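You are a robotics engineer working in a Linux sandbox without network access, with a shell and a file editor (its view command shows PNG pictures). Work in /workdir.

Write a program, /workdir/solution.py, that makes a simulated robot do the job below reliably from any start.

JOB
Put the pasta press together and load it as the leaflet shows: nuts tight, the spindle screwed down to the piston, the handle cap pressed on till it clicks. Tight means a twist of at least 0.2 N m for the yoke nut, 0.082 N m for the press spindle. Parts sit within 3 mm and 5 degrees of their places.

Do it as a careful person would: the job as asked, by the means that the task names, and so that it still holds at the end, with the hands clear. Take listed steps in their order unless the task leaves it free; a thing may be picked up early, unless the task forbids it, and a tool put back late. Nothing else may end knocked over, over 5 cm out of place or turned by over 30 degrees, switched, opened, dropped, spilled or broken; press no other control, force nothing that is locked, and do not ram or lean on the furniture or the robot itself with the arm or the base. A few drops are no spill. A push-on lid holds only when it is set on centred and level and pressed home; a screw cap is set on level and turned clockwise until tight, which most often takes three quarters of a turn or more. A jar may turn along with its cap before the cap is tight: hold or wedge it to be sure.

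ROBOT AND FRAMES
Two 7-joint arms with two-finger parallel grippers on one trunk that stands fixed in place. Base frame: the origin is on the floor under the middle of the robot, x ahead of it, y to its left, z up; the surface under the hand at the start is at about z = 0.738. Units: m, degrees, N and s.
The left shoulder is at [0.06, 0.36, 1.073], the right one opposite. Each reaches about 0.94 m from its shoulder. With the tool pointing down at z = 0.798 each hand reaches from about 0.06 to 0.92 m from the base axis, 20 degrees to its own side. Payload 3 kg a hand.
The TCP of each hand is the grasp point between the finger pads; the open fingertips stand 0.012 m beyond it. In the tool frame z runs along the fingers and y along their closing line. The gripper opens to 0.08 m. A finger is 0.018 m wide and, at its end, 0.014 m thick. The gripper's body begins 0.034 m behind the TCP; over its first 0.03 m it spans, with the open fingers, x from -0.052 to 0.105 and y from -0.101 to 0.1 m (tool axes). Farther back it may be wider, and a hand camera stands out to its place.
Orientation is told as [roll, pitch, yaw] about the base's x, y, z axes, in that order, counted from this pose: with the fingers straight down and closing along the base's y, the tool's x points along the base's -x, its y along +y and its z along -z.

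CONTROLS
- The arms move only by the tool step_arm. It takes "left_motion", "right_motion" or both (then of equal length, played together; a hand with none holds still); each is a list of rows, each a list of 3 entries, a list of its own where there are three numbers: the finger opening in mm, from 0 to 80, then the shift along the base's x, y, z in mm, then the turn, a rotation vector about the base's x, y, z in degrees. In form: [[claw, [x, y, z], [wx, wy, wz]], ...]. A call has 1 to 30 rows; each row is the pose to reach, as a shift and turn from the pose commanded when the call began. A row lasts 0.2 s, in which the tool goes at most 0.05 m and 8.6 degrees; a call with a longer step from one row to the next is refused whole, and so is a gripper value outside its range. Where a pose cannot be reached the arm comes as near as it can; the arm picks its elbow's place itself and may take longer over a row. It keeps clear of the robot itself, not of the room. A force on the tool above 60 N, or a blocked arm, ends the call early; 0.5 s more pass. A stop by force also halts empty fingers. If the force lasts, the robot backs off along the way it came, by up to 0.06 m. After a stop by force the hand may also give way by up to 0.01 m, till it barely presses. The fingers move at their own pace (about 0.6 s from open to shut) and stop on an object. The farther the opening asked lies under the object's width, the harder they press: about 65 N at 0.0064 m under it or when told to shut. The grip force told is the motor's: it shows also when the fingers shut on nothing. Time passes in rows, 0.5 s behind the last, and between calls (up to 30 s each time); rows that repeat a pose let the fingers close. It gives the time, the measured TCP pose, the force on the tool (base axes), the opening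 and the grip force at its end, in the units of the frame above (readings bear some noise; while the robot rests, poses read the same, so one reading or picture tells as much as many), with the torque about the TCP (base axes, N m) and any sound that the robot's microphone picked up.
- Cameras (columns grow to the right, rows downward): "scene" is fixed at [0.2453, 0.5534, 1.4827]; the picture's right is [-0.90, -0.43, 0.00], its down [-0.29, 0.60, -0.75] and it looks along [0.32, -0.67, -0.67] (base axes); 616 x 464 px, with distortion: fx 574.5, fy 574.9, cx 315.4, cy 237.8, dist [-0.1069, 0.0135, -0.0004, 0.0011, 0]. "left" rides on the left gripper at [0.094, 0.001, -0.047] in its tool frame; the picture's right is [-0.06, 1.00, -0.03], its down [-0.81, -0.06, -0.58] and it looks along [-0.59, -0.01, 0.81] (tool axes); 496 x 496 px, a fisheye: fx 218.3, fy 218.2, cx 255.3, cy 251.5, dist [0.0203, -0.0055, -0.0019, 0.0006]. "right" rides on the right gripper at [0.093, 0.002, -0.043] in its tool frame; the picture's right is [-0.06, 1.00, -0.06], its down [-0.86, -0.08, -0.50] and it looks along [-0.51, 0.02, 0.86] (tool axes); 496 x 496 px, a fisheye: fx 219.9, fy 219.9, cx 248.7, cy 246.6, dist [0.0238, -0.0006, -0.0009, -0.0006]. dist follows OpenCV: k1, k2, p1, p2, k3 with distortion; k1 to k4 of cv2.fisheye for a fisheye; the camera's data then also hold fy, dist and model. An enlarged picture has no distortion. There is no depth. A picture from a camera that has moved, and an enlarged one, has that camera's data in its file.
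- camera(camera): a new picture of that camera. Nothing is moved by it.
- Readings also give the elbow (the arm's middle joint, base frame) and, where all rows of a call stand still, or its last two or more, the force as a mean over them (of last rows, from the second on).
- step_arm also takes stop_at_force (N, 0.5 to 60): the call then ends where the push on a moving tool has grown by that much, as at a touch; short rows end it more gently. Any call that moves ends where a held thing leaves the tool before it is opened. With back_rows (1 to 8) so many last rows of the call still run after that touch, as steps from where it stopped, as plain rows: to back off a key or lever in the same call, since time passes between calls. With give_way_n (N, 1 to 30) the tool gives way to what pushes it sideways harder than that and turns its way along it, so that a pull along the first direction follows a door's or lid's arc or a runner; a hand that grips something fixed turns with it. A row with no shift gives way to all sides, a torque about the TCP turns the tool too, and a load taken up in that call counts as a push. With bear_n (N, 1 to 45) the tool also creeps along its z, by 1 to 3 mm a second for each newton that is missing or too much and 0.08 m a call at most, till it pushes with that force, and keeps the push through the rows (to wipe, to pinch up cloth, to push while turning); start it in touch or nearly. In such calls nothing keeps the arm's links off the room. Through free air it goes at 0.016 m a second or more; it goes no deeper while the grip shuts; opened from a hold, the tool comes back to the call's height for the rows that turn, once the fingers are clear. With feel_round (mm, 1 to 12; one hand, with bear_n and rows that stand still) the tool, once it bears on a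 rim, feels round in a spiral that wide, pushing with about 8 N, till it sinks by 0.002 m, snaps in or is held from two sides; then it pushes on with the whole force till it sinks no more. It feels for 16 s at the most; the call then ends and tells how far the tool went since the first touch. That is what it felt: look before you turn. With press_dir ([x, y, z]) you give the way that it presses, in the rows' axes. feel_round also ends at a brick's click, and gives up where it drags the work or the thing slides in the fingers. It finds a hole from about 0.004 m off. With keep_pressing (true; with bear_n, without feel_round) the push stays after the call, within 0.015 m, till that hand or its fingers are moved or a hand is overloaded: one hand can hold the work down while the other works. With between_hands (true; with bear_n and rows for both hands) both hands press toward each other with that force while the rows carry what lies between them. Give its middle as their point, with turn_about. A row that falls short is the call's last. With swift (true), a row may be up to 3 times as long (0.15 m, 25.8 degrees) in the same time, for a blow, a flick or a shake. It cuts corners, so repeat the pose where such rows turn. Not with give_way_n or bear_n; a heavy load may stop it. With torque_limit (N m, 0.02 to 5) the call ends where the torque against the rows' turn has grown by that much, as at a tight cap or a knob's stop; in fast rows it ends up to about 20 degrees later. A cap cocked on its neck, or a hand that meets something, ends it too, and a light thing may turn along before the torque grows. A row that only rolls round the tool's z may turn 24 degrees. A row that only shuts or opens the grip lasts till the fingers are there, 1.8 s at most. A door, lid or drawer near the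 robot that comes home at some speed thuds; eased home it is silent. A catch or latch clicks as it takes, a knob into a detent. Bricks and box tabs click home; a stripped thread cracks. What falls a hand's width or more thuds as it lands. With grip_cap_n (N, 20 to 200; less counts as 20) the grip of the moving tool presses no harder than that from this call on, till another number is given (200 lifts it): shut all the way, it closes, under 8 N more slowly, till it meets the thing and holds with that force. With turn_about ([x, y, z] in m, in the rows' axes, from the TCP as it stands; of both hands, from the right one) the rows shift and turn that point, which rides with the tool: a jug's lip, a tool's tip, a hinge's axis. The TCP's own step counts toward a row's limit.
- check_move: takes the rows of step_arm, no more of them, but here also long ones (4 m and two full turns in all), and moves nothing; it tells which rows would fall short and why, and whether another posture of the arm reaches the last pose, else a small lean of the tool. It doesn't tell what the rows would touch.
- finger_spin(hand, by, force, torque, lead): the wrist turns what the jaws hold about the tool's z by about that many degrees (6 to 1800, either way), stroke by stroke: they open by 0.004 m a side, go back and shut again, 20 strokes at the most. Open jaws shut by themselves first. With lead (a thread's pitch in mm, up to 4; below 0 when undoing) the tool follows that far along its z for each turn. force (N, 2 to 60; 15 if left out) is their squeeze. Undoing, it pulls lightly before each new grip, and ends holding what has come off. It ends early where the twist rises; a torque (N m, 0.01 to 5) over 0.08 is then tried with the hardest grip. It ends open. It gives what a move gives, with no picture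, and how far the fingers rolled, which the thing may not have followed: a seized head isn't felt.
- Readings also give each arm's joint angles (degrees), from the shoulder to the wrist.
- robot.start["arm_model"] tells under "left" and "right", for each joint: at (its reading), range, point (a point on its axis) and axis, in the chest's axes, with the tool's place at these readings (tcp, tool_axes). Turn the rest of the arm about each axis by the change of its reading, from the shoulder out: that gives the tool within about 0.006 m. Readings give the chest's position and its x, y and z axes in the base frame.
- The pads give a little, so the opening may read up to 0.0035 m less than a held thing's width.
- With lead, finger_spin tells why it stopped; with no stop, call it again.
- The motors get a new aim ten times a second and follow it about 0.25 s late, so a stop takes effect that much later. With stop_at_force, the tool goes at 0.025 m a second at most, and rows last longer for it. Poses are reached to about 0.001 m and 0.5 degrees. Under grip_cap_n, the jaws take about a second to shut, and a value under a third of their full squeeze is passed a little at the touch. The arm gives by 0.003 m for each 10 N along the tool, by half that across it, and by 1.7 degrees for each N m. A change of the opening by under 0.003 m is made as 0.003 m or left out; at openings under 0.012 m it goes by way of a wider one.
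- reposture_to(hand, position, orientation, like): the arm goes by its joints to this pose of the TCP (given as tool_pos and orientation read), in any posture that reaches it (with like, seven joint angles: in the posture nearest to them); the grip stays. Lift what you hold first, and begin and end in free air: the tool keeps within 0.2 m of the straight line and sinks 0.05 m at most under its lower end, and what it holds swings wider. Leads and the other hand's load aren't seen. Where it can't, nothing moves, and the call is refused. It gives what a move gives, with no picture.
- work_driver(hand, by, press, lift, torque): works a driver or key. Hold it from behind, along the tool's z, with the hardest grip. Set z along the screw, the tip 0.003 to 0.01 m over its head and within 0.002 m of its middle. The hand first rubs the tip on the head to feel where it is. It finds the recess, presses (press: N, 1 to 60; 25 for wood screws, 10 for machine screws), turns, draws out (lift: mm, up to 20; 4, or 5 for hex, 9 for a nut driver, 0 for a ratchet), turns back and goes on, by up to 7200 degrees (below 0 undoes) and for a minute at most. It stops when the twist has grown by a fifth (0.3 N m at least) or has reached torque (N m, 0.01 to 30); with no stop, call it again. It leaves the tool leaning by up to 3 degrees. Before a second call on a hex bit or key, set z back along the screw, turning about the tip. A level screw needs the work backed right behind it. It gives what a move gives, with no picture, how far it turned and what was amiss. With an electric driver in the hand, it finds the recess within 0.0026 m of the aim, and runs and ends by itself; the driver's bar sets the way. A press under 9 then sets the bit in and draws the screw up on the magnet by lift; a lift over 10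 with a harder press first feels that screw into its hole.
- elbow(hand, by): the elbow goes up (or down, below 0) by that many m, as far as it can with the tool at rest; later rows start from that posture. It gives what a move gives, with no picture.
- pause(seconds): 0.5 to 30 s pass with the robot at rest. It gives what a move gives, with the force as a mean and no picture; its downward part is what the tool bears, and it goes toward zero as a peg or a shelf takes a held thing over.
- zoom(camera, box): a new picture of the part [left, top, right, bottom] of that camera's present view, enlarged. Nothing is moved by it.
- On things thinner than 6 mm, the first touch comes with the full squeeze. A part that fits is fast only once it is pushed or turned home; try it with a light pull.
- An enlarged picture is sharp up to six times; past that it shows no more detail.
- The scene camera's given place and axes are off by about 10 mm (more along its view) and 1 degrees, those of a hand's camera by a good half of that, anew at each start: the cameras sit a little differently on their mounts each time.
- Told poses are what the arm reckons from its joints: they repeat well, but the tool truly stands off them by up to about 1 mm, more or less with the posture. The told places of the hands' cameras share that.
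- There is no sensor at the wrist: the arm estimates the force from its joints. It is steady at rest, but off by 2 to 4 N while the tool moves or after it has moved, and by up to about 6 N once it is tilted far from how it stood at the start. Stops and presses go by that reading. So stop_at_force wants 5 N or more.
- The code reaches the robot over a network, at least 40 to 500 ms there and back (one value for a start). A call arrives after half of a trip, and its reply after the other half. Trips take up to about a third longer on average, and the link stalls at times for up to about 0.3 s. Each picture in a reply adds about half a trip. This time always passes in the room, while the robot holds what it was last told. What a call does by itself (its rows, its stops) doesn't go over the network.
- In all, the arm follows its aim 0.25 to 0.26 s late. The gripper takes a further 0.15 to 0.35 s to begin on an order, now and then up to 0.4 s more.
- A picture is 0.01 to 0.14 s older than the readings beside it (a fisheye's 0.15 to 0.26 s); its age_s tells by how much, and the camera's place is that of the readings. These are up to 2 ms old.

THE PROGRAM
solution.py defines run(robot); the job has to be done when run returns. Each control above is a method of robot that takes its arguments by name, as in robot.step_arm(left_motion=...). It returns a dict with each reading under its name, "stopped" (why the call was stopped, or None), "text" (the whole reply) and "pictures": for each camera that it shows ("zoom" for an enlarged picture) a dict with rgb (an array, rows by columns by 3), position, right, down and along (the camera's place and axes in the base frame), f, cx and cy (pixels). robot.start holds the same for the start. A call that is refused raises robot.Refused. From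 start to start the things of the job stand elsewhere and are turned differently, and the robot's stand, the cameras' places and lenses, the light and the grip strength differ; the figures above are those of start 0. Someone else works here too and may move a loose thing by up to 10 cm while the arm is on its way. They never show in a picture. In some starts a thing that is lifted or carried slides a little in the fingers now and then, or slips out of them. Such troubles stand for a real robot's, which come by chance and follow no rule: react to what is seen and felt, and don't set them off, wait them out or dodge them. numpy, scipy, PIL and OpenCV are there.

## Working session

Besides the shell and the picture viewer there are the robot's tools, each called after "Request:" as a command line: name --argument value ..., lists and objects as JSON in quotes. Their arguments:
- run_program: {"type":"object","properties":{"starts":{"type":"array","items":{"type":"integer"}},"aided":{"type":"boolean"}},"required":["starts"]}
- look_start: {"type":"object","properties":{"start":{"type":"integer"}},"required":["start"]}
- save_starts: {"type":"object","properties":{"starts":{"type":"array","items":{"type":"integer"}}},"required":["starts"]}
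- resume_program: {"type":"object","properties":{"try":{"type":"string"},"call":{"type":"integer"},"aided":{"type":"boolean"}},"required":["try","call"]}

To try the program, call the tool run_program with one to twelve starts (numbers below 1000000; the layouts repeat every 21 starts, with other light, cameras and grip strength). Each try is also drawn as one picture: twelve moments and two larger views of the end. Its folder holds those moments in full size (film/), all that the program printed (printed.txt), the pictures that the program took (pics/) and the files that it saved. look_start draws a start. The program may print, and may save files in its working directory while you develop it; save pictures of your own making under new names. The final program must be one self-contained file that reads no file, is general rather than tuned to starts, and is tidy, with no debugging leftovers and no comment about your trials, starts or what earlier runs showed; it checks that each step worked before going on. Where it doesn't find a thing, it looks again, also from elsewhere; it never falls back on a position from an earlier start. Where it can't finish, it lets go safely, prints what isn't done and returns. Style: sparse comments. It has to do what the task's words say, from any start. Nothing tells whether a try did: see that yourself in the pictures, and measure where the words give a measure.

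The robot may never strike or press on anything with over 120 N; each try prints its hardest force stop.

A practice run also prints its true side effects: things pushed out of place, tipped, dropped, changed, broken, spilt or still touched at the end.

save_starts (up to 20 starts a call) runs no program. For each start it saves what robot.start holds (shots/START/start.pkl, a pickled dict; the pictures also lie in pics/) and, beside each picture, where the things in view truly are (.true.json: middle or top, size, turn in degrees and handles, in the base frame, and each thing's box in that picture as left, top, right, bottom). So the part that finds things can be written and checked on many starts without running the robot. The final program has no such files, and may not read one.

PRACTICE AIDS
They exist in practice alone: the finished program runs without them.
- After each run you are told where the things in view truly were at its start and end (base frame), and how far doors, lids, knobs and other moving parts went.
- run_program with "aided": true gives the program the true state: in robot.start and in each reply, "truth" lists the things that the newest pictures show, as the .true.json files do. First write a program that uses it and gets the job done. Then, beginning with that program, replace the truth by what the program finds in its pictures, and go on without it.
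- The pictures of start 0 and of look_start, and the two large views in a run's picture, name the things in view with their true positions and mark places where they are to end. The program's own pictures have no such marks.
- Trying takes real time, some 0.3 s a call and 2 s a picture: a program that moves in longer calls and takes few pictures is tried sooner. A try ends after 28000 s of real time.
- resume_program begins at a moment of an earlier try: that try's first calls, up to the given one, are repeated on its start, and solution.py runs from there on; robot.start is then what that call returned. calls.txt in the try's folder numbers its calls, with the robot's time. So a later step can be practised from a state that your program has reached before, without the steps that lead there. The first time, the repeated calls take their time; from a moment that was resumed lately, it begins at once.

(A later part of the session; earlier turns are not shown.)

Request:
run_program --starts '[0,1,2,3,4,5,6,7,8,9,10,11]'

```text
start 0: the program ran to its end; ended at 131 s after 87 calls; force stops 0; side effects: none; picture: runs/008_start0/film.png
truly, at the start (base frame, m): bronze die middle [0.435, -0.278, 0.746], turned -30.0 degrees; press barrel middle [0.579, 0.185, 0.786], turned -174.0 degrees; roll of stiff dough middle [0.646, 0.06, 0.772], turned -68.0 degrees; press piston middle [0.572, 0.09, 0.756], turned 117.0 degrees; press pillar middle [0.779, -0.213, 0.813], turned 164.0 degrees; press pillar middle [0.744, -0.232, 0.813], turned -150.0 degrees; press yoke middle [0.559, -0.045, 0.75], turned 168.0 degrees; press handle middle [0.77, 0.089, 0.746], turned -94.0 degrees; yoke nut middle [0.618, -0.354, 0.746], turned -31.0 degrees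; yoke nut middle [0.504, -0.141, 0.746], turned 124.0 degrees; press spindle middle [0.667, -0.283, 0.809], turned -27.0 degrees; sauce pot lid middle [0.544, 0.328, 0.752], turned -34.0 degrees
truly, at the end (base frame, m): bronze die middle [0.435, -0.278, 0.746], turned -30.0 degrees; press barrel middle [0.579, 0.185, 0.786], turned -174.0 degrees; roll of stiff dough middle [0.646, 0.06, 0.772], turned -68.0 degrees; press piston middle [0.572, 0.09, 0.756], turned 117.0 degrees; press pillar middle [0.779, -0.213, 0.813], turned 164.0 degrees; press pillar middle [0.744, -0.232, 0.813], turned -150.0 degrees; press yoke middle [0.559, -0.045, 0.75], turned 168.0 degrees; press handle middle [0.77, 0.089, 0.746], turned -94.0 degrees; yoke nut middle [0.618, -0.354, 0.746], turned -31.0 degrees; yoke nut middle [0.504, -0.141, 0.746], turned 124.0 degrees; press spindle middle [0.667, -0.283, 0.809], turned -27.0 degrees; handle cap middle [0.752, -0.066, 0.747], turned 151.0 degrees; peg board middle [0.735, -0.251, 0.758], turned -140.0 degrees

start 1: the program ran to its end; ended at 117 s after 86 calls; force stops 0; side effects: none; picture: runs/008_start1/film.png
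truly, at the start (base frame, m): bronze die middle [0.5, -0.269, 0.746], turned -131.0 degrees; press barrel middle [0.912, 0.114, 0.786], turned -143.0 degrees; roll of stiff dough middle [0.674, 0.139, 0.772], turned -152.0 degrees; press piston middle [0.754, 0.023, 0.756], turned 110.0 degrees; press pillar middle [0.737, -0.249, 0.813], turned 84.0 degrees; press pillar middle [0.75, -0.286, 0.813], turned -13.0 degrees; press yoke middle [0.505, -0.129, 0.751], turned -50.0 degrees; press handle middle [0.599, -0.357, 0.746], turned 67.0 degrees; yoke nut middle [0.557, 0.108, 0.746], turned -110.0 degrees; yoke nut middle [0.605, -0.463, 0.746], turned -139.0 degrees; press spindle middle [0.711, -0.332, 0.809], turned -160.0 degrees; handle cap middle [0.521, -0.324, 0.748], turned -177.0 degrees
truly, at the end (base frame, m): bronze die middle [0.5, -0.269, 0.746], turned -131.0 degrees; press barrel middle [0.912, 0.114, 0.786], turned -143.0 degrees; roll of stiff dough middle [0.674, 0.139, 0.772], turned -152.0 degrees; press piston middle [0.754, 0.023, 0.756], turned 110.0 degrees; press pillar middle [0.737, -0.249, 0.813], turned 84.0 degrees; press pillar middle [0.75, -0.286, 0.813], turned -13.0 degrees; press yoke middle [0.505, -0.129, 0.751], turned -50.0 degrees; press handle middle [0.599, -0.357, 0.746], turned 67.0 degrees; yoke nut middle [0.557, 0.108, 0.746], turned -110.0 degrees; yoke nut middle [0.605, -0.463, 0.746], turned -139.0 degrees; press spindle middle [0.711, -0.332, 0.809], turned -160.0 degrees; handle cap middle [0.521, -0.324, 0.748], turned -177.0 degrees; peg board middle [0.737, -0.299, 0.758], turned -102.0 degrees; pasta press leaflet middle [0.928, -0.265, 0.861], turned -97.0 degrees

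start 2: the program ran to its end; ended at 121 s after 86 calls; force stops 0; side effects: none; picture: runs/008_start2/film.png
truly, at the start (base frame, m): bronze die middle [0.878, -0.137, 0.738], turned 134.0 degrees; press barrel middle [0.66, -0.003, 0.777], turned 46.0 degrees; roll of stiff dough middle [0.773, 0.293, 0.763], turned 61.0 degrees; press piston middle [0.556, 0.252, 0.748], turned -87.0 degrees; press pillar middle [0.753, -0.132, 0.804], turned -14.0 degrees; press pillar middle [0.774, -0.192, 0.804], turned -141.0 degrees; press yoke middle [0.819, 0.188, 0.742], turned 76.0 degrees; press handle middle [0.84, 0.043, 0.738], turned 132.0 degrees; yoke nut middle [0.588, -0.027, 0.738], turned -155.0 degrees; yoke nut middle [0.581, -0.114, 0.738], turned -30.0 degrees; press spindle middle [0.82, -0.21, 0.799], turned 153.0 degrees; handle cap middle [0.484, 0.084, 0.74], turned 174.0 degrees; sauce pot lid middle [0.61, 0.403, 0.744], turned -69.0 degrees
truly, at the end (base frame, m): bronze die middle [0.878, -0.137, 0.738], turned 134.0 degrees; press barrel middle [0.66, -0.003, 0.777], turned 46.0 degrees; roll of stiff dough middle [0.773, 0.293, 0.763], turned 61.0 degrees; press piston middle [0.556, 0.252, 0.748], turned -87.0 degrees; press pillar middle [0.753, -0.132, 0.804], turned -14.0 degrees; press pillar middle [0.774, -0.192, 0.804], turned -141.0 degrees; press yoke middle [0.819, 0.188, 0.742], turned 76.0 degrees; press handle middle [0.84, 0.043, 0.738], turned 132.0 degrees; yoke nut middle [0.588, -0.027, 0.738], turned -155.0 degrees; yoke nut middle [0.581, -0.114, 0.738], turned -30.0 degrees; press spindle middle [0.82, -0.21, 0.799], turned 153.0 degrees; handle cap middle [0.484, 0.084, 0.74],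 turned 174.0 degrees; peg board middle [0.781, -0.169, 0.75], turned -47.0 degrees; sauce pot middle [0.529, 0.469, 0.752], turned -119.0 degrees

start 3: the program ran to its end; ended at 131 s after 85 calls; force stops 0; side effects: none; picture: runs/008_start3/film.png
truly, at the start (base frame, m): bronze die middle [0.619, -0.183, 0.75], turned 23.0 degrees; press barrel middle [0.662, 0.218, 0.792], turned 67.0 degrees; roll of stiff dough middle [0.807, -0.024, 0.777], turned 76.0 degrees; press piston middle [0.422, 0.108, 0.761], turned -6.0 degrees; press pillar middle [0.726, -0.273, 0.82], turned -32.0 degrees; press pillar middle [0.707, -0.321, 0.82], turned -138.0 degrees; press yoke middle [0.785, 0.151, 0.755], turned 114.0 degrees; press handle middle [0.686, -0.037, 0.75], turned -24.0 degrees; yoke nut middle [0.761, -0.17, 0.75], turned 99.0 degrees; yoke nut middle [0.514, 0.05, 0.75], turned 83.0 degrees; press spindle middle [0.712, -0.366, 0.816], turned -167.0 degrees; handle cap middle [0.531, -0.114, 0.752], turned 140.0 degrees; sauce pot lid middle [0.633, 0.34, 0.756], turned -54.0 degrees; hard cheese cube middle [0.742, 0.313, 0.762], turned -98.0 degrees; peg board middle [0.723, -0.307, 0.763], turned -101.0 degrees
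truly, at the end (base frame, m): bronze die middle [0.619, -0.183, 0.75], turned 23.0 degrees; press barrel middle [0.662, 0.218, 0.792], turned 67.0 degrees; roll of stiff dough middle [0.807, -0.024, 0.777], turned 76.0 degrees; press piston middle [0.422, 0.108, 0.761], turned -6.0 degrees; press pillar middle [0.726, -0.273, 0.82], turned -32.0 degrees; press pillar middle [0.707, -0.321, 0.82], turned -138.0 degrees; press yoke middle [0.785, 0.151, 0.755], turned 114.0 degrees; press handle middle [0.686, -0.037, 0.75], turned -24.0 degrees; yoke nut middle [0.761, -0.17, 0.75], turned 99.0 degrees; yoke nut middle [0.514, 0.05, 0.75], turned 83.0 degrees; press spindle middle [0.712, -0.366, 0.816], turned -167.0 degrees; handle cap middle [0.531, -0.114, 0.752], turned 140.0 degrees; peg board middle [0.723, -0.307, 0.763], turned -101.0 degrees

start 4: the program ran to its end; ended at 114 s after 89 calls; force stops 0; side effects: none; picture: runs/008_start4/film.png
truly, at the start (base frame, m): bronze die middle [0.556, -0.15, 0.745], turned 106.0 degrees; press barrel middle [0.639, -0.226, 0.785], turned 109.0 degrees; roll of stiff dough middle [0.667, 0.124, 0.771], turned -93.0 degrees; press piston middle [0.577, -0.085, 0.756], turned 50.0 degrees; press pillar middle [0.823, -0.198, 0.812], turned -21.0 degrees; press pillar middle [0.836, -0.283, 0.812], turned 77.0 degrees; press yoke middle [0.724, -0.351, 0.75], turned -108.0 degrees; press handle middle [0.818, 0.143, 0.745], turned 1.0 degrees; yoke nut middle [0.469, -0.335, 0.745], turned 102.0 degrees; yoke nut middle [0.878, -0.39, 0.745], turned -128.0 degrees; press spindle middle [0.801, -0.315, 0.808], turned -70.0 degrees; handle cap middle [0.615, 0.128, 0.747], turned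 128.0 degrees
truly, at the end (base frame, m): bronze die middle [0.556, -0.15, 0.745], turned 106.0 degrees; press barrel middle [0.639, -0.226, 0.785], turned 109.0 degrees; roll of stiff dough middle [0.667, 0.124, 0.771], turned -93.0 degrees; press piston middle [0.577, -0.085, 0.756], turned 50.0 degrees; press pillar middle [0.823, -0.198, 0.812], turned -21.0 degrees; press pillar middle [0.836, -0.283, 0.812], turned 77.0 degrees; press yoke middle [0.724, -0.351, 0.75], turned -108.0 degrees; press handle middle [0.818, 0.143, 0.745], turned 1.0 degrees; yoke nut middle [0.469, -0.335, 0.745], turned 102.0 degrees; yoke nut middle [0.878, -0.39, 0.745], turned -128.0 degrees; press spindle middle [0.801, -0.315, 0.808], turned -70.0 degrees; handle cap middle [0.615, 0.128, 0.747], turned 128.0 degrees; peg board middle [0.827, -0.27, 0.758], turned -95.0 degrees

start 5: the program ran to its end; ended at 110 s after 87 calls; force stops 0; side effects: none; picture: runs/008_start5/film.png
truly, at the start (base frame, m): bronze die middle [0.565, 0.15, 0.739], turned -96.0 degrees; press barrel middle [0.628, 0.238, 0.779], turned -11.0 degrees; roll of stiff dough middle [0.715, 0.262, 0.765], turned -151.0 degrees; press piston middle [0.852, 0.395, 0.749], turned 54.0 degrees; press pillar middle [0.748, -0.057, 0.806], turned -134.0 degrees; press pillar middle [0.761, -0.09, 0.806], turned -18.0 degrees; press yoke middle [0.783, 0.174, 0.743], turned -98.0 degrees; press handle middle [0.571, -0.027, 0.739], turned -130.0 degrees; yoke nut middle [0.841, 0.037, 0.739], turned 82.0 degrees; yoke nut middle [0.838, -0.171, 0.739], turned 42.0 degrees; press spindle middle [0.765, -0.141, 0.802], turned -44.0 degrees; handle cap middle [0.648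, -0.245, 0.741], turned -119.0 degrees; peg board middle [0.762, -0.109, 0.751], turned -89.0 degrees; sauce pot lid middle [0.554, 0.443, 0.745], turned -68.0 degrees; hard cheese cube middle [0.669, 0.419, 0.751], turned -92.0 degrees; sauce pot middle [0.54, 0.528, 0.752], turned -110.0 degrees
truly, at the end (base frame, m): bronze die middle [0.565, 0.15, 0.739], turned -96.0 degrees; press barrel middle [0.628, 0.238, 0.779], turned -11.0 degrees; roll of stiff dough middle [0.715, 0.262, 0.765], turned -151.0 degrees; press piston middle [0.852, 0.395, 0.749], turned 54.0 degrees; press pillar middle [0.748, -0.057, 0.806], turned -134.0 degrees; press pillar middle [0.761, -0.09, 0.806], turned -18.0 degrees; press yoke middle [0.783, 0.174, 0.743], turned -98.0 degrees; press handle middle [0.571, -0.027, 0.739], turned -130.0 degrees; yoke nut middle [0.841, 0.037, 0.739], turned 82.0 degrees; yoke nut middle [0.838, -0.171, 0.739], turned 42.0 degrees; press spindle middle [0.765, -0.141, 0.802], turned -44.0 degrees; handle cap middle [0.648, -0.245, 0.741], turned -119.0 degrees; peg board middle [0.762, -0.109, 0.751], turned -89.0 degrees

start 6: the program ran to its end; ended at 127 s after 87 calls; force stops 0; side effects: none; picture: runs/008_start6/film.png
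truly, at the start (base frame, m): bronze die middle [0.545, 0.331, 0.741], turned 157.0 degrees; press barrel middle [0.519, 0.224, 0.782], turned -1.0 degrees; roll of stiff dough middle [0.391, 0.381, 0.767], turned -79.0 degrees; press piston middle [0.657, 0.353, 0.751], turned -71.0 degrees; press pillar middle [0.679, -0.052, 0.81], turned 91.0 degrees; press pillar middle [0.666, -0.09, 0.81], turned 4.0 degrees; press yoke middle [0.536, -0.119, 0.746], turned -96.0 degrees; press handle middle [0.749, 0.337, 0.741], turned 77.0 degrees; yoke nut middle [0.532, 0.145, 0.741], turned 1.0 degrees; yoke nut middle [0.733, 0.095, 0.741], turned 101.0 degrees; press spindle middle [0.678, -0.158, 0.805], turned -33.0 degrees; sauce pot lid middle [0.547, 0.49, 0.747], turned -130.0 degrees; hard cheese cube middle [0.698, 0.471, 0.752], turned -71.0 degrees; hard cheese cube middle [0.684, 0.516, 0.752], turned -79.0 degrees; cheese board middle [0.684, 0.516, 0.737], turned -73.0 degrees; hard cheese cube middle [0.67, 0.562, 0.752], turned -69.0 degrees
truly, at the end (base frame, m): bronze die middle [0.545, 0.331, 0.741], turned 157.0 degrees; press barrel middle [0.519, 0.224, 0.782], turned -1.0 degrees; roll of stiff dough middle [0.391, 0.381, 0.767], turned -79.0 degrees; press piston middle [0.657, 0.353, 0.751], turned -71.0 degrees; press pillar middle [0.679, -0.052, 0.81], turned 91.0 degrees; press pillar middle [0.666, -0.09, 0.81], turned 4.0 degrees; press yoke middle [0.536, -0.119, 0.746], turned -96.0 degrees; press handle middle [0.749, 0.337, 0.741], turned 77.0 degrees; yoke nut middle [0.532, 0.145, 0.741], turned 1.0 degrees; yoke nut middle [0.733, 0.095, 0.741], turned 101.0 degrees; press spindle middle [0.678, -0.158, 0.805], turned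 -33.0 degrees; handle cap middle [0.685, 0.137, 0.743], turned -165.0 degrees; peg board middle [0.683, -0.099, 0.753], turned -94.0 degrees; sauce pot middle [0.487, 0.594, 0.754], turned -75.0 degrees

start 7: the program ran to its end; ended at 112 s after 88 calls; force stops 0; side effects: none; picture: runs/008_start7/film.png
truly, at the start (base frame, m): bronze die middle [0.807, -0.349, 0.739], turned 169.0 degrees; press barrel middle [0.577, 0.144, 0.78], turned 1.0 degrees; roll of stiff dough middle [0.556, 0.295, 0.765], turned 64.0 degrees; press piston middle [0.616, 0.035, 0.75], turned 144.0 degrees; press pillar middle [0.762, -0.282, 0.808], turned 163.0 degrees; press pillar middle [0.72, -0.294, 0.808], turned -87.0 degrees; press yoke middle [0.579, -0.331, 0.744], turned -99.0 degrees; press handle middle [0.776, -0.04, 0.739], turned -119.0 degrees; yoke nut middle [0.604, -0.114, 0.739], turned 9.0 degrees; yoke nut middle [0.462, -0.143, 0.739], turned 149.0 degrees; press spindle middle [0.691, -0.352, 0.803], turned -74.0 degrees; handle cap middle [0.519, -0.089, 0.741], turned -32.0 degrees; peg board middle [0.73, -0.308, 0.752], turned -131.0 degrees
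truly, at the end (base frame, m): bronze die middle [0.807, -0.349, 0.739], turned 169.0 degrees; press barrel middle [0.577, 0.144, 0.78], turned 1.0 degrees; roll of stiff dough middle [0.556, 0.295, 0.765], turned 64.0 degrees; press piston middle [0.616, 0.035, 0.75], turned 144.0 degrees; press pillar middle [0.762, -0.282, 0.808], turned 163.0 degrees; press pillar middle [0.72, -0.294, 0.808], turned -87.0 degrees; press yoke middle [0.579, -0.331, 0.744], turned -99.0 degrees; press handle middle [0.776, -0.04, 0.739], turned -119.0 degrees; yoke nut middle [0.604, -0.114, 0.739], turned 9.0 degrees; yoke nut middle [0.462, -0.143, 0.739], turned 149.0 degrees; press spindle middle [0.691, -0.352, 0.803], turned -74.0 degrees; handle cap middle [0.519, -0.089, 0.741], turned -32.0 degrees; peg board middle [0.73, -0.308, 0.752], turned -131.0 degrees

start 8: the program ran to its end; ended at 140 s after 84 calls; force stops 0; side effects: none; picture: runs/008_start8/film.png
truly, at the start (base frame, m): bronze die middle [0.599, -0.197, 0.748], turned -176.0 degrees; press barrel middle [0.701, 0.077, 0.787], turned -56.0 degrees; roll of stiff dough middle [0.541, 0.049, 0.773], turned 7.0 degrees; press piston middle [0.793, 0.007, 0.758], turned -126.0 degrees; press pillar middle [0.814, -0.235, 0.814], turned -120.0 degrees; press pillar middle [0.778, -0.294, 0.814], turned 60.0 degrees; press yoke middle [0.819, 0.254, 0.752], turned -53.0 degrees; press handle middle [0.826, -0.152, 0.748], turned -29.0 degrees; yoke nut middle [0.634, -0.276, 0.748], turned -16.0 degrees; yoke nut middle [0.619, -0.045, 0.748], turned -53.0 degrees; press spindle middle [0.778, -0.36, 0.809], turned 11.0 degrees; handle cap middle [0.597, -0.364, 0.749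], turned 139.0 degrees; hard cheese cube middle [0.625, 0.249, 0.761], turned -129.0 degrees; hard cheese cube middle [0.654, 0.292, 0.761], turned -119.0 degrees; hard cheese cube middle [0.597, 0.206, 0.761], turned -121.0 degrees; sauce pot middle [0.528, 0.322, 0.76], turned -79.0 degrees
truly, at the end (base frame, m): bronze die middle [0.599, -0.197, 0.748], turned -176.0 degrees; press barrel middle [0.701, 0.077, 0.787], turned -56.0 degrees; roll of stiff dough middle [0.541, 0.049, 0.773], turned 7.0 degrees; press piston middle [0.793, 0.007, 0.758], turned -126.0 degrees; press pillar middle [0.814, -0.235, 0.814], turned -120.0 degrees; press pillar middle [0.778, -0.294, 0.814], turned 60.0 degrees; press yoke middle [0.819, 0.254, 0.752], turned -53.0 degrees; press handle middle [0.826, -0.152, 0.748], turned -29.0 degrees; yoke nut middle [0.634, -0.276, 0.748], turned -16.0 degrees; yoke nut middle [0.619, -0.045, 0.748], turned -53.0 degrees; press spindle middle [0.778, -0.36, 0.809], turned 11.0 degrees; handle cap middle [0.597, -0.364, 0.749], turned 139.0 degrees; peg board middle [0.795, -0.306, 0.76], turned -108.0 degrees

start 9: the program ran to its end; ended at 117 s after 88 calls; force stops 0; side effects: none; picture: runs/008_start9/film.png
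truly, at the start (base frame, m): bronze die middle [0.668, 0.237, 0.743], turned -71.0 degrees; press barrel middle [0.726, 0.135, 0.785], turned 119.0 degrees; roll of stiff dough middle [0.726, 0.019, 0.77], turned 125.0 degrees; press piston middle [0.723, 0.26, 0.754], turned 117.0 degrees; press pillar middle [0.756, -0.071, 0.813], turned 55.0 degrees; press pillar middle [0.775, -0.138, 0.813], turned 162.0 degrees; press yoke middle [0.742, 0.391, 0.748], turned 83.0 degrees; press handle middle [0.558, 0.039, 0.743], turned -90.0 degrees; yoke nut middle [0.452, 0.271, 0.743], turned 78.0 degrees; yoke nut middle [0.688, -0.134, 0.743], turned -114.0 degrees; press spindle middle [0.798, -0.168, 0.808], turned -150.0 degrees; handle cap middle [0.467, -0.095, 0.745], turned -168.0 degrees; sauce pot lid middle [0.523, 0.465, 0.749], turned -86.0 degrees; sauce pot middle [0.454, 0.523, 0.754], turned -127.0 degrees
truly, at the end (base frame, m): bronze die middle [0.668, 0.237, 0.743], turned -71.0 degrees; press barrel middle [0.726, 0.135, 0.785], turned 119.0 degrees; roll of stiff dough middle [0.726, 0.019, 0.77], turned 125.0 degrees; press piston middle [0.723, 0.26, 0.754], turned 117.0 degrees; press pillar middle [0.756, -0.071, 0.813], turned 55.0 degrees; press pillar middle [0.775, -0.138, 0.813], turned 162.0 degrees; press yoke middle [0.742, 0.391, 0.748], turned 83.0 degrees; press handle middle [0.558, 0.039, 0.743], turned -90.0 degrees; yoke nut middle [0.452, 0.271, 0.743], turned 78.0 degrees; yoke nut middle [0.688, -0.134, 0.743], turned -114.0 degrees; press spindle middle [0.798, -0.168, 0.808], turned -150.0 degrees; handle cap middle [0.467, -0.095, 0.745], turned -168.0 degrees; sauce pot middle [0.454, 0.523, 0.754], turned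 -127.0 degrees; peg board middle [0.779, -0.111, 0.756], turned -72.0 degrees; sauce pot lid middle [0.523, 0.465, 0.749], turned -86.0 degrees

start 10: the program ran to its end; ended at 122 s after 86 calls; force stops 0; side effects: none; picture: runs/008_start10/film.png
truly, at the start (base frame, m): bronze die middle [0.57, 0.17, 0.751], turned -105.0 degrees; press barrel middle [0.485, 0.045, 0.79], turned -133.0 degrees; roll of stiff dough middle [0.69, 0.122, 0.776], turned -60.0 degrees; press piston middle [0.674, 0.215, 0.761], turned -59.0 degrees; press pillar middle [0.696, -0.25, 0.817], turned -47.0 degrees; press pillar middle [0.736, -0.32, 0.817], turned -103.0 degrees; press yoke middle [0.804, 0.167, 0.755], turned -105.0 degrees; press handle middle [0.742, -0.084, 0.751], turned -104.0 degrees; yoke nut middle [0.782, -0.41, 0.751], turned -146.0 degrees; yoke nut middle [0.619, -0.094, 0.751], turned 1.0 degrees; press spindle middle [0.719, -0.375, 0.813], turned -168.0 degrees; handle cap middle [0.529, -0.207, 0.753], turned -72.0 degrees; sauce pot middle [0.605, 0.414, 0.763], turned -52.0 degrees; sauce pot lid middle [0.622, 0.315, 0.757], turned -53.0 degrees; hard cheese cube middle [0.744, 0.37, 0.763], turned -56.0 degrees; hard cheese cube middle [0.768, 0.33, 0.763], turned -66.0 degrees
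truly, at the end (base frame, m): bronze die middle [0.57, 0.17, 0.751], turned -105.0 degrees; press barrel middle [0.485, 0.045, 0.79], turned -133.0 degrees; roll of stiff dough middle [0.69, 0.122, 0.776], turned -60.0 degrees; press piston middle [0.674, 0.215, 0.761], turned -59.0 degrees; press pillar middle [0.696, -0.25, 0.817], turned -47.0 degrees; press pillar middle [0.736, -0.32, 0.817], turned -103.0 degrees; press yoke middle [0.804, 0.167, 0.755], turned -105.0 degrees; press handle middle [0.742, -0.084, 0.751], turned -104.0 degrees; yoke nut middle [0.782, -0.41, 0.751], turned -146.0 degrees; yoke nut middle [0.619, -0.094, 0.751], turned 1.0 degrees; press spindle middle [0.719, -0.375, 0.813], turned -168.0 degrees; handle cap middle [0.529, -0.207, 0.753], turned -72.0 degrees; peg board middle [0.728, -0.309, 0.763], turned -78.0 degrees; pasta press leaflet middle [0.933, -0.145, 0.872], turned -99.0 degrees

start 11: the program ran to its end; ended at 153 s after 85 calls; force stops 0; side effects: none; picture: runs/008_start11/film.png
truly, at the start (base frame, m): bronze die middle [0.786, 0.241, 0.742], turned -76.0 degrees; press barrel middle [0.802, 0.521, 0.782], turned 15.0 degrees; roll of stiff dough middle [0.621, 0.425, 0.768], turned -125.0 degrees; press piston middle [0.726, 0.442, 0.752], turned -28.0 degrees; press pillar middle [0.827, 0.115, 0.809], turned 138.0 degrees; press pillar middle [0.784, 0.071, 0.809], turned -33.0 degrees; press yoke middle [0.598, 0.15, 0.746], turned -84.0 degrees; press handle middle [0.48, 0.446, 0.742], turned 152.0 degrees; yoke nut middle [0.628, 0.272, 0.742], turned 58.0 degrees; yoke nut middle [0.565, 0.316, 0.742], turned 90.0 degrees; press spindle middle [0.749, 0.032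, 0.805], turned 103.0 degrees; handle cap middle [0.473, 0.118, 0.743], turned 64.0 degrees
truly, at the end (base frame, m): bronze die middle [0.786, 0.241, 0.742], turned -76.0 degrees; press barrel middle [0.802, 0.521, 0.782], turned 15.0 degrees; roll of stiff dough middle [0.621, 0.425, 0.768], turned -125.0 degrees; press piston middle [0.726, 0.442, 0.752], turned -28.0 degrees; press pillar middle [0.827, 0.115, 0.809], turned 138.0 degrees; press pillar middle [0.784, 0.071, 0.809], turned -33.0 degrees; press yoke middle [0.598, 0.15, 0.746], turned -84.0 degrees; press handle middle [0.48, 0.446, 0.742], turned 152.0 degrees; yoke nut middle [0.628, 0.272, 0.742], turned 58.0 degrees; yoke nut middle [0.565, 0.316, 0.742], turned 90.0 degrees; press spindle middle [0.749, 0.032, 0.805], turned 103.0 degrees; handle cap middle [0.473, 0.118, 0.743], turned 64.0 degrees
```

```bash
cd /workdir; tail -13 runs/008_start2/log.txt | cut -c1-200
```

```text
0.875 right hand would fall short: row 1 (row 1: the arm is stretched; short by 0.009 m and 0.0 degrees; no clear posture reaches the last pose from here; it does with the tool turned by [21.0, -21.0,
0.88 right hand would fall short: row 1 (row 1: the arm is stretched; short by 0.014 m and 0.0 degrees; no clear posture reaches the last pose from here; it does with the tool turned by [0.0, -30.0, 0
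0.89 right hand would fall short: row 1 (row 1: the arm is stretched; short by 0.025 m and 0.0 degrees; no clear posture reaches the last pose from here; it does with the tool turned by [0.0, -30.0, 0
0.78 0.6739 [-0.1  0.6 -0.4] [0.  0.1 0.2] [  8.6  33.1 -12.6  67.8   6.9  80.   -3.4] [ 1.5  0.6 -2.3] None 108.9
0.8 0.6927 [-0.7  0.5 -0.4] [0.  0.1 0.2] [  7.3  38.8 -12.2  58.4   7.6  83.6  -3.3] [ 0.6 -0.4  1.1] None 110.2
0.81 0.7021 [-0.5 -0.2  0.2] [0.  0.1 0.2] [  6.4  42.5 -11.9  52.1   8.   86.2  -3.2] [ 0.1  0.2 -1.2] None 111.5
0.815 0.7069 [0.  0.4 0.1] [0.  0.  0.2] [  5.9  44.8 -11.7  48.1   8.2  87.8  -3. ] [ 0.9 -1.2 -2.4] None 112.8
0.82 0.7116 [-0.1  0.2  0.3] [-0.1  0.  -0.3] [  5.3  47.3 -11.5  43.6   8.4  89.6  -2.4] [ 0.4 -0.3 -2.1] None 114.1
0.825 0.7163 [0.1 0.1 0. ] [-0.1  0.  -0.3] [  4.4  50.9 -11.2  37.1   8.7  92.4  -2. ] [-1.1 -1.  -1.2] None 115.4
0.83 0.721 [-1.5  0.6 -0.8] [0.  0.  0.2] [ 2.8 56.1 -9.4 27.7  7.8 96.4 -1.8] [ 1.  -1.9 -4.5] None 116.8
0.835 0.7258 [-6.5  0.6 -0.6] [ 0.  -0.1  0.2] [ 2.8 56.1 -9.4 27.7  7.8 96.4 -1.8] [ 1.  -1.9 -4.5] None 117.7
0.8 0.6927 [ 0.4 -1.  -0.6] [ 0.   0.1 -0.2] [ 5.1 38.9 -8.8 57.8  5.5 83.8 -2.1] [-1.3  0.4 -2.3] None 119.3
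0.7 0.5995 [-0.3  0.  -1.5] [ 0.   0.2 -0.2] [ 8.2 15.5 -9.4 94.1  2.6 70.8 -1.4] [-0.6  0.6 -3.2] None 121.1
```

Request:
run_program --starts '[13,14,16,17,18,19,20,33,36]'

```text
start 13: the program ran to its end; ended at 121 s after 86 calls; force stops 0; side effects: none; picture: runs/009_start13/film.png
truly, at the start (base frame, m): bronze die middle [0.687, 0.236, 0.754], turned -37.0 degrees; press barrel middle [0.851, 0.462, 0.794], turned 26.0 degrees; roll of stiff dough middle [0.846, 0.273, 0.78], turned 102.0 degrees; press piston middle [0.764, 0.026, 0.765], turned 47.0 degrees; press pillar middle [0.812, -0.029, 0.82], turned 80.0 degrees; press pillar middle [0.811, -0.115, 0.82], turned -138.0 degrees; press yoke middle [0.635, 0.354, 0.759], turned -135.0 degrees; press handle middle [0.555, -0.051, 0.754], turned -67.0 degrees; yoke nut middle [0.633, 0.155, 0.754], turned 39.0 degrees; yoke nut middle [0.829, 0.16, 0.754], turned 152.0 degrees; press spindle middle [0.823, -0.153, 0.816], turned 177.0 degrees; handle cap middle [0.557, 0.232, 0.756], turned 116.0 degrees
truly, at the end (base frame, m): bronze die middle [0.687, 0.236, 0.754], turned -37.0 degrees; press barrel middle [0.851, 0.462, 0.794], turned 26.0 degrees; roll of stiff dough middle [0.846, 0.273, 0.78], turned 102.0 degrees; press piston middle [0.764, 0.026, 0.765], turned 47.0 degrees; press pillar middle [0.812, -0.029, 0.82], turned 80.0 degrees; press pillar middle [0.811, -0.115, 0.82], turned -138.0 degrees; press yoke middle [0.635, 0.354, 0.759], turned -135.0 degrees; press handle middle [0.555, -0.051, 0.754], turned -67.0 degrees; yoke nut middle [0.633, 0.155, 0.754], turned 39.0 degrees; yoke nut middle [0.829, 0.16, 0.754], turned 152.0 degrees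; press spindle middle [0.823, -0.153, 0.816], turned 177.0 degrees; handle cap middle [0.557, 0.232, 0.756], turned 116.0 degrees; peg board middle [0.815, -0.097, 0.766], turned -82.0 degrees

start 14: the program ran to its end; ended at 117 s after 86 calls; force stops 0; side effects: none; picture: runs/009_start14/film.png
truly, at the start (base frame, m): bronze die middle [0.537, -0.007, 0.745], turned -8.0 degrees; press barrel middle [0.473, 0.238, 0.785], turned -26.0 degrees; roll of stiff dough middle [0.548, 0.137, 0.77], turned 26.0 degrees; press piston middle [0.407, 0.129, 0.755], turned 16.0 degrees; press pillar middle [0.732, -0.161, 0.811], turned -120.0 degrees; press pillar middle [0.691, -0.23, 0.811], turned 104.0 degrees; press yoke middle [0.734, 0.209, 0.75], turned 35.0 degrees; press handle middle [0.643, -0.223, 0.745], turned -114.0 degrees; yoke nut middle [0.434, -0.144, 0.745], turned -77.0 degrees; press spindle middle [0.693, -0.281, 0.807], turned -162.0 degrees; handle cap middle [0.843, -0.213, 0.747], turned 11.0 degrees; sauce pot lid middle [0.663, 0.405, 0.751], turned -88.0 degrees; sauce pot middle [0.592, 0.484, 0.758], turned -121.0 degrees; hard cheese cube middle [0.785, 0.351, 0.758], turned -80.0 degrees; hard cheese cube middle [0.778, 0.399, 0.758], turned -88.0 degrees; hard cheese cube middle [0.771, 0.447, 0.758], turned -78.0 degrees
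truly, at the end (base frame, m): bronze die middle [0.537, -0.007, 0.745], turned -8.0 degrees; press barrel middle [0.473, 0.238, 0.785], turned -26.0 degrees; roll of stiff dough middle [0.548, 0.137, 0.77], turned 26.0 degrees; press piston middle [0.407, 0.129, 0.755], turned 16.0 degrees; press pillar middle [0.732, -0.161, 0.811], turned -120.0 degrees; press pillar middle [0.691, -0.23, 0.811], turned 104.0 degrees; press yoke middle [0.734, 0.209, 0.75], turned 35.0 degrees; press handle middle [0.643, -0.223, 0.745], turned -114.0 degrees; yoke nut middle [0.434, -0.144, 0.745], turned -77.0 degrees; yoke nut middle [0.724, -0.01, 0.745], turned 86.0 degrees; press spindle middle [0.693, -0.281, 0.807], turned -162.0 degrees; handle cap middle [0.843, -0.213, 0.747], turned 11.0 degrees; peg board middle [0.713, -0.228, 0.757], turned -110.0 degrees

start 16: the program ran to its end; ended at 126 s after 87 calls; force stops 0; side effects: none; picture: runs/009_start16/film.png
truly, at the start (base frame, m): bronze die middle [0.543, -0.089, 0.745], turned -133.0 degrees; press barrel middle [0.832, -0.176, 0.786], turned 93.0 degrees; roll of stiff dough middle [0.639, 0.018, 0.771], turned -82.0 degrees; press piston middle [0.54, 0.085, 0.756], turned 168.0 degrees; press pillar middle [0.794, -0.346, 0.813], turned 88.0 degrees; press pillar middle [0.79, -0.388, 0.813], turned -4.0 degrees; press yoke middle [0.767, 0.05, 0.75], turned 56.0 degrees; press handle middle [0.456, -0.291, 0.745], turned -73.0 degrees; yoke nut middle [0.835, -0.242, 0.745], turned 52.0 degrees; yoke nut middle [0.619, -0.154, 0.745], turned -161.0 degrees; press spindle middle [0.796, -0.469, 0.808], turned 66.0 degrees; handle cap middle [0.569, -0.3, 0.747],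 turned 164.0 degrees
truly, at the end (base frame, m): bronze die middle [0.543, -0.089, 0.745], turned -133.0 degrees; press barrel middle [0.832, -0.176, 0.786], turned 93.0 degrees; roll of stiff dough middle [0.639, 0.018, 0.771], turned -82.0 degrees; press piston middle [0.54, 0.085, 0.756], turned 168.0 degrees; press pillar middle [0.794, -0.346, 0.813], turned 88.0 degrees; press pillar middle [0.79, -0.388, 0.813], turned -4.0 degrees; press yoke middle [0.767, 0.05, 0.75], turned 56.0 degrees; press handle middle [0.456, -0.291, 0.745], turned -73.0 degrees; yoke nut middle [0.835, -0.242, 0.745], turned 52.0 degrees; yoke nut middle [0.619, -0.154, 0.745], turned -161.0 degrees; press spindle middle [0.796, -0.469, 0.808], turned 66.0 degrees; handle cap middle [0.569, -0.3, 0.747], turned 164.0 degrees; peg board middle [0.8, -0.412, 0.758], turned -94.0 degrees; pasta press leaflet middle [0.986, -0.22, 0.868], turned -101.0 degrees

start 17: the program ran to its end; ended at 127 s after 84 calls; force stops 0; side effects: none; picture: runs/009_start17/film.png
truly, at the start (base frame, m): bronze die middle [0.485, -0.314, 0.753], turned -31.0 degrees; press barrel middle [0.837, -0.069, 0.795], turned 9.0 degrees; roll of stiff dough middle [0.524, 0.094, 0.78], turned 26.0 degrees; press piston middle [0.545, 0.241, 0.764], turned 76.0 degrees; press pillar middle [0.712, -0.184, 0.822], turned -1.0 degrees; press pillar middle [0.697, -0.227, 0.822], turned -90.0 degrees; press yoke middle [0.774, 0.175, 0.758], turned -151.0 degrees; press handle middle [0.521, -0.184, 0.753], turned -71.0 degrees; yoke nut middle [0.598, 0.119, 0.753], turned -167.0 degrees; yoke nut middle [0.861, -0.287, 0.753], turned 101.0 degrees; press spindle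 middle [0.708, -0.294, 0.818], turned -83.0 degrees; handle cap middle [0.522, 0.027, 0.755], turned 142.0 degrees; sauce pot lid middle [0.633, 0.345, 0.759], turned -108.0 degrees; hard cheese cube middle [0.732, 0.29, 0.765], turned -95.0 degrees; hard cheese cube middle [0.739, 0.343, 0.765], turned -103.0 degrees; cheese board middle [0.739, 0.343, 0.75], turned -97.0 degrees
truly, at the end (base frame, m): bronze die middle [0.485, -0.314, 0.753], turned -31.0 degrees; press barrel middle [0.837, -0.069, 0.795], turned 9.0 degrees; roll of stiff dough middle [0.524, 0.094, 0.78], turned 26.0 degrees; press piston middle [0.545, 0.241, 0.764], turned 76.0 degrees; press pillar middle [0.712, -0.184, 0.822], turned -1.0 degrees; press pillar middle [0.697, -0.227, 0.822], turned -90.0 degrees; press yoke middle [0.774, 0.175, 0.758], turned -151.0 degrees; press handle middle [0.521, -0.184, 0.753], turned -71.0 degrees; yoke nut middle [0.598, 0.119, 0.753], turned -167.0 degrees; yoke nut middle [0.861, -0.287, 0.753], turned 101.0 degrees; press spindle middle [0.708, -0.294, 0.818], turned -83.0 degrees; handle cap middle [0.522, 0.027, 0.755], turned 142.0 degrees; peg board middle [0.715, -0.223, 0.766], turned -79.0 degrees

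start 18: the program ran to its end; ended at 123 s after 86 calls; force stops 0; side effects: none; picture: runs/009_start18/film.png
truly, at the start (base frame, m): bronze die middle [0.661, -0.153, 0.755], turned 122.0 degrees; press barrel middle [0.57, 0.363, 0.795], turned 71.0 degrees; roll of stiff dough middle [0.835, 0.166, 0.781], turned 159.0 degrees; press piston middle [0.687, 0.117, 0.766], turned -158.0 degrees; press pillar middle [0.833, -0.011, 0.822], turned -148.0 degrees; press pillar middle [0.841, -0.07, 0.822], turned -152.0 degrees; press yoke middle [0.562, 0.047, 0.76], turned -68.0 degrees; press handle middle [0.81, 0.339, 0.755], turned -79.0 degrees; yoke nut middle [0.613, 0.264, 0.755], turned 62.0 degrees; yoke nut middle [0.673, -0.007, 0.755], turned 41.0 degrees; press spindle middle [0.869, -0.112, 0.817], turned -92.0 degrees; handle cap middle [0.75, -0.204, 0.757], turned 146.0 degrees
truly, at the end (base frame, m): bronze die middle [0.661, -0.153, 0.755], turned 122.0 degrees; press barrel middle [0.57, 0.363, 0.795], turned 71.0 degrees; roll of stiff dough middle [0.835, 0.166, 0.781], turned 159.0 degrees; press piston middle [0.687, 0.117, 0.766], turned -158.0 degrees; press pillar middle [0.833, -0.011, 0.822], turned -148.0 degrees; press pillar middle [0.841, -0.07, 0.822], turned -152.0 degrees; press yoke middle [0.562, 0.047, 0.76], turned -68.0 degrees; press handle middle [0.81, 0.339, 0.755], turned -79.0 degrees; yoke nut middle [0.613, 0.264, 0.755], turned 62.0 degrees; yoke nut middle [0.673, -0.007, 0.755], turned 41.0 degrees; press spindle middle [0.869, -0.112, 0.817], turned -92.0 degrees; handle cap middle [0.75, -0.204, 0.757], turned 146.0 degrees

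start 19: the program ran to its end; ended at 123 s after 88 calls; force stops 0; side effects: none; picture: runs/009_start19/film.png
truly, at the start (base frame, m): bronze die middle [0.759, 0.399, 0.752], turned -156.0 degrees; press barrel middle [0.457, 0.026, 0.793], turned 70.0 degrees; roll of stiff dough middle [0.622, 0.216, 0.778], turned -60.0 degrees; press piston middle [0.606, 0.304, 0.763], turned -8.0 degrees; press pillar middle [0.713, -0.154, 0.821], turned 11.0 degrees; press pillar middle [0.713, -0.207, 0.821], turned 74.0 degrees; press yoke middle [0.462, -0.205, 0.757], turned 174.0 degrees; press handle middle [0.404, 0.178, 0.752], turned -121.0 degrees; yoke nut middle [0.745, 0.05, 0.752], turned -118.0 degrees; yoke nut middle [0.561, -0.017, 0.752], turned -144.0 degrees; press spindle middle [0.689, -0.245, 0.817], turned 80.0 degrees; handle cap middle [0.537, 0.063, 0.754], turned 75.0 degrees; hard cheese cube middle [0.647, 0.451, 0.765], turned -62.0 degrees; hard cheese cube middle [0.621, 0.49, 0.765], turned -52.0 degrees; peg board middle [0.704, -0.187, 0.765], turned -105.0 degrees; hard cheese cube middle [0.673, 0.413, 0.765], turned -54.0 degrees
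truly, at the end (base frame, m): bronze die middle [0.759, 0.399, 0.752], turned -156.0 degrees; press barrel middle [0.457, 0.026, 0.793], turned 70.0 degrees; roll of stiff dough middle [0.622, 0.216, 0.778], turned -60.0 degrees; press piston middle [0.606, 0.304, 0.763], turned -8.0 degrees; press pillar middle [0.713, -0.154, 0.821], turned 11.0 degrees; press pillar middle [0.713, -0.207, 0.821], turned 74.0 degrees; press yoke middle [0.462, -0.205, 0.757], turned 174.0 degrees; press handle middle [0.404, 0.178, 0.752], turned -121.0 degrees; yoke nut middle [0.745, 0.05, 0.752], turned -118.0 degrees; yoke nut middle [0.561, -0.017, 0.752], turned -144.0 degrees; press spindle middle [0.689, -0.245, 0.817], turned 80.0 degrees; handle cap middle [0.537, 0.063, 0.754], turned 75.0 degrees; peg board middle [0.704, -0.187, 0.765], turned -105.0 degrees; sauce pot lid middle [0.466, 0.437, 0.758], turned -82.0 degrees; sauce pot middle [0.524, 0.546, 0.764], turned -86.0 degrees

start 20: the program ran to its end; ended at 139 s after 88 calls; force stops 0; side effects: none; picture: runs/009_start20/film.png
truly, at the start (base frame, m): bronze die middle [0.559, -0.355, 0.742], turned 4.0 degrees; press barrel middle [0.803, -0.183, 0.781], turned -100.0 degrees; roll of stiff dough middle [0.822, -0.092, 0.767], turned -104.0 degrees; press piston middle [0.59, -0.047, 0.753], turned 139.0 degrees; press pillar middle [0.793, -0.259, 0.807], turned 146.0 degrees; press pillar middle [0.785, -0.299, 0.807], turned -103.0 degrees; press yoke middle [0.466, -0.337, 0.747], turned 83.0 degrees; press handle middle [0.862, 0.047, 0.742], turned 68.0 degrees; yoke nut middle [0.517, -0.171, 0.742], turned 26.0 degrees; yoke nut middle [0.644, -0.405, 0.742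], turned -65.0 degrees; press spindle middle [0.765, -0.378, 0.803], turned -16.0 degrees; handle cap middle [0.731, -0.018, 0.744], turned -139.0 degrees; sauce pot lid middle [0.678, 0.14, 0.749], turned -136.0 degrees; hard cheese cube middle [0.817, 0.142, 0.755], turned -91.0 degrees
truly, at the end (base frame, m): bronze die middle [0.559, -0.355, 0.742], turned 4.0 degrees; press barrel middle [0.803, -0.183, 0.781], turned -100.0 degrees; roll of stiff dough middle [0.822, -0.092, 0.767], turned -104.0 degrees; press piston middle [0.59, -0.047, 0.753], turned 139.0 degrees; press pillar middle [0.793, -0.259, 0.807], turned 146.0 degrees; press pillar middle [0.785, -0.299, 0.807], turned -103.0 degrees; press yoke middle [0.466, -0.337, 0.747], turned 83.0 degrees; press handle middle [0.862, 0.047, 0.742], turned 68.0 degrees; yoke nut middle [0.517, -0.171, 0.742], turned 26.0 degrees; yoke nut middle [0.644, -0.405, 0.742], turned -65.0 degrees; press spindle middle [0.765, -0.378, 0.803], turned -16.0 degrees; handle cap middle [0.731, -0.018, 0.744], turned -139.0 degrees; peg board middle [0.784, -0.326, 0.754], turned -110.0 degrees; pasta press leaflet middle [1.007, -0.236, 0.872], turned -99.0 degrees

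start 33: the program ran to its end; ended at 154 s after 87 calls; force stops 0; side effects: none; picture: runs/009_start33/film.png
truly, at the start (base frame, m): bronze die middle [0.539, -0.097, 0.745], turned -106.0 degrees; press barrel middle [0.821, 0.301, 0.784], turned 100.0 degrees; roll of stiff dough middle [0.632, 0.141, 0.77], turned -98.0 degrees; press piston middle [0.597, 0.372, 0.755], turned 117.0 degrees; press pillar middle [0.887, 0.068, 0.811], turned 36.0 degrees; press pillar middle [0.87, 0.008, 0.811], turned 36.0 degrees; press yoke middle [0.595, 0.003, 0.75], turned -104.0 degrees; press handle middle [0.798, 0.517, 0.745], turned -3.0 degrees; yoke nut middle [0.478, 0.326, 0.745], turned 121.0 degrees; yoke nut middle [0.596, 0.234, 0.745], turned -56.0 degrees; press spindle middle [0.878, -0.045, 0.806], turned 90.0 degrees; handle cap middle [0.67, 0.203, 0.747], turned -167.0 degrees; sauce pot lid middle [0.527, 0.518, 0.751], turned -61.0 degrees; hard cheese cube middle [0.652, 0.536, 0.757], turned -86.0 degrees
truly, at the end (base frame, m): bronze die middle [0.539, -0.097, 0.745], turned -106.0 degrees; press barrel middle [0.821, 0.301, 0.784], turned 100.0 degrees; roll of stiff dough middle [0.632, 0.141, 0.77], turned -98.0 degrees; press piston middle [0.597, 0.372, 0.755], turned 117.0 degrees; press pillar middle [0.887, 0.068, 0.811], turned 36.0 degrees; press pillar middle [0.87, 0.008, 0.811], turned 36.0 degrees; press yoke middle [0.595, 0.003, 0.75], turned -104.0 degrees; press handle middle [0.798, 0.517, 0.745], turned -3.0 degrees; yoke nut middle [0.478, 0.326, 0.745], turned 121.0 degrees; yoke nut middle [0.596, 0.234, 0.745], turned -56.0 degrees; press spindle middle [0.878, -0.045, 0.806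], turned 90.0 degrees; handle cap middle [0.67, 0.203, 0.747], turned -167.0 degrees; sauce pot lid middle [0.527, 0.518, 0.751], turned -61.0 degrees

start 36: the program ran to its end; ended at 145 s after 85 calls; force stops 0; side effects: none; picture: runs/009_start36/film.png
truly, at the start (base frame, m): bronze die middle [0.505, -0.163, 0.751], turned -24.0 degrees; press barrel middle [0.504, 0.022, 0.792], turned 148.0 degrees; roll of stiff dough middle [0.613, 0.343, 0.778], turned 41.0 degrees; press piston middle [0.612, 0.245, 0.762], turned 18.0 degrees; press pillar middle [0.709, -0.053, 0.82], turned -122.0 degrees; press pillar middle [0.713, -0.146, 0.82], turned -57.0 degrees; press yoke middle [0.577, -0.114, 0.756], turned 166.0 degrees; press handle middle [0.47, 0.19, 0.751], turned -112.0 degrees; yoke nut middle [0.836, 0.032, 0.751], turned -167.0 degrees; yoke nut middle [0.867, -0.027, 0.751], turned 78.0 degrees; press spindle middle [0.73, -0.184, 0.815], turned 85.0 degrees; handle cap middle [0.797, 0.191, 0.753], turned 141.0 degrees; peg board middle [0.723, -0.126, 0.764], turned -83.0 degrees
truly, at the end (base frame, m): bronze die middle [0.505, -0.163, 0.751], turned -24.0 degrees; press barrel middle [0.504, 0.022, 0.792], turned 148.0 degrees; roll of stiff dough middle [0.613, 0.343, 0.778], turned 41.0 degrees; press piston middle [0.612, 0.245, 0.762], turned 18.0 degrees; press pillar middle [0.709, -0.053, 0.82], turned -122.0 degrees; press pillar middle [0.713, -0.146, 0.82], turned -57.0 degrees; press yoke middle [0.577, -0.114, 0.756], turned 166.0 degrees; press handle middle [0.47, 0.19, 0.751], turned -112.0 degrees; yoke nut middle [0.836, 0.032, 0.751], turned -167.0 degrees; yoke nut middle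 [0.867, -0.027, 0.751], turned 78.0 degrees; press spindle middle [0.73, -0.184, 0.815], turned 85.0 degrees; handle cap middle [0.797, 0.191, 0.753], turned 141.0 degrees; peg board middle [0.723, -0.126, 0.764], turned -83.0 degrees; sauce pot lid middle [0.545, 0.453, 0.758], turned -101.0 degrees; sauce pot middle [0.55, 0.543, 0.763], turned -77.0 degrees
```

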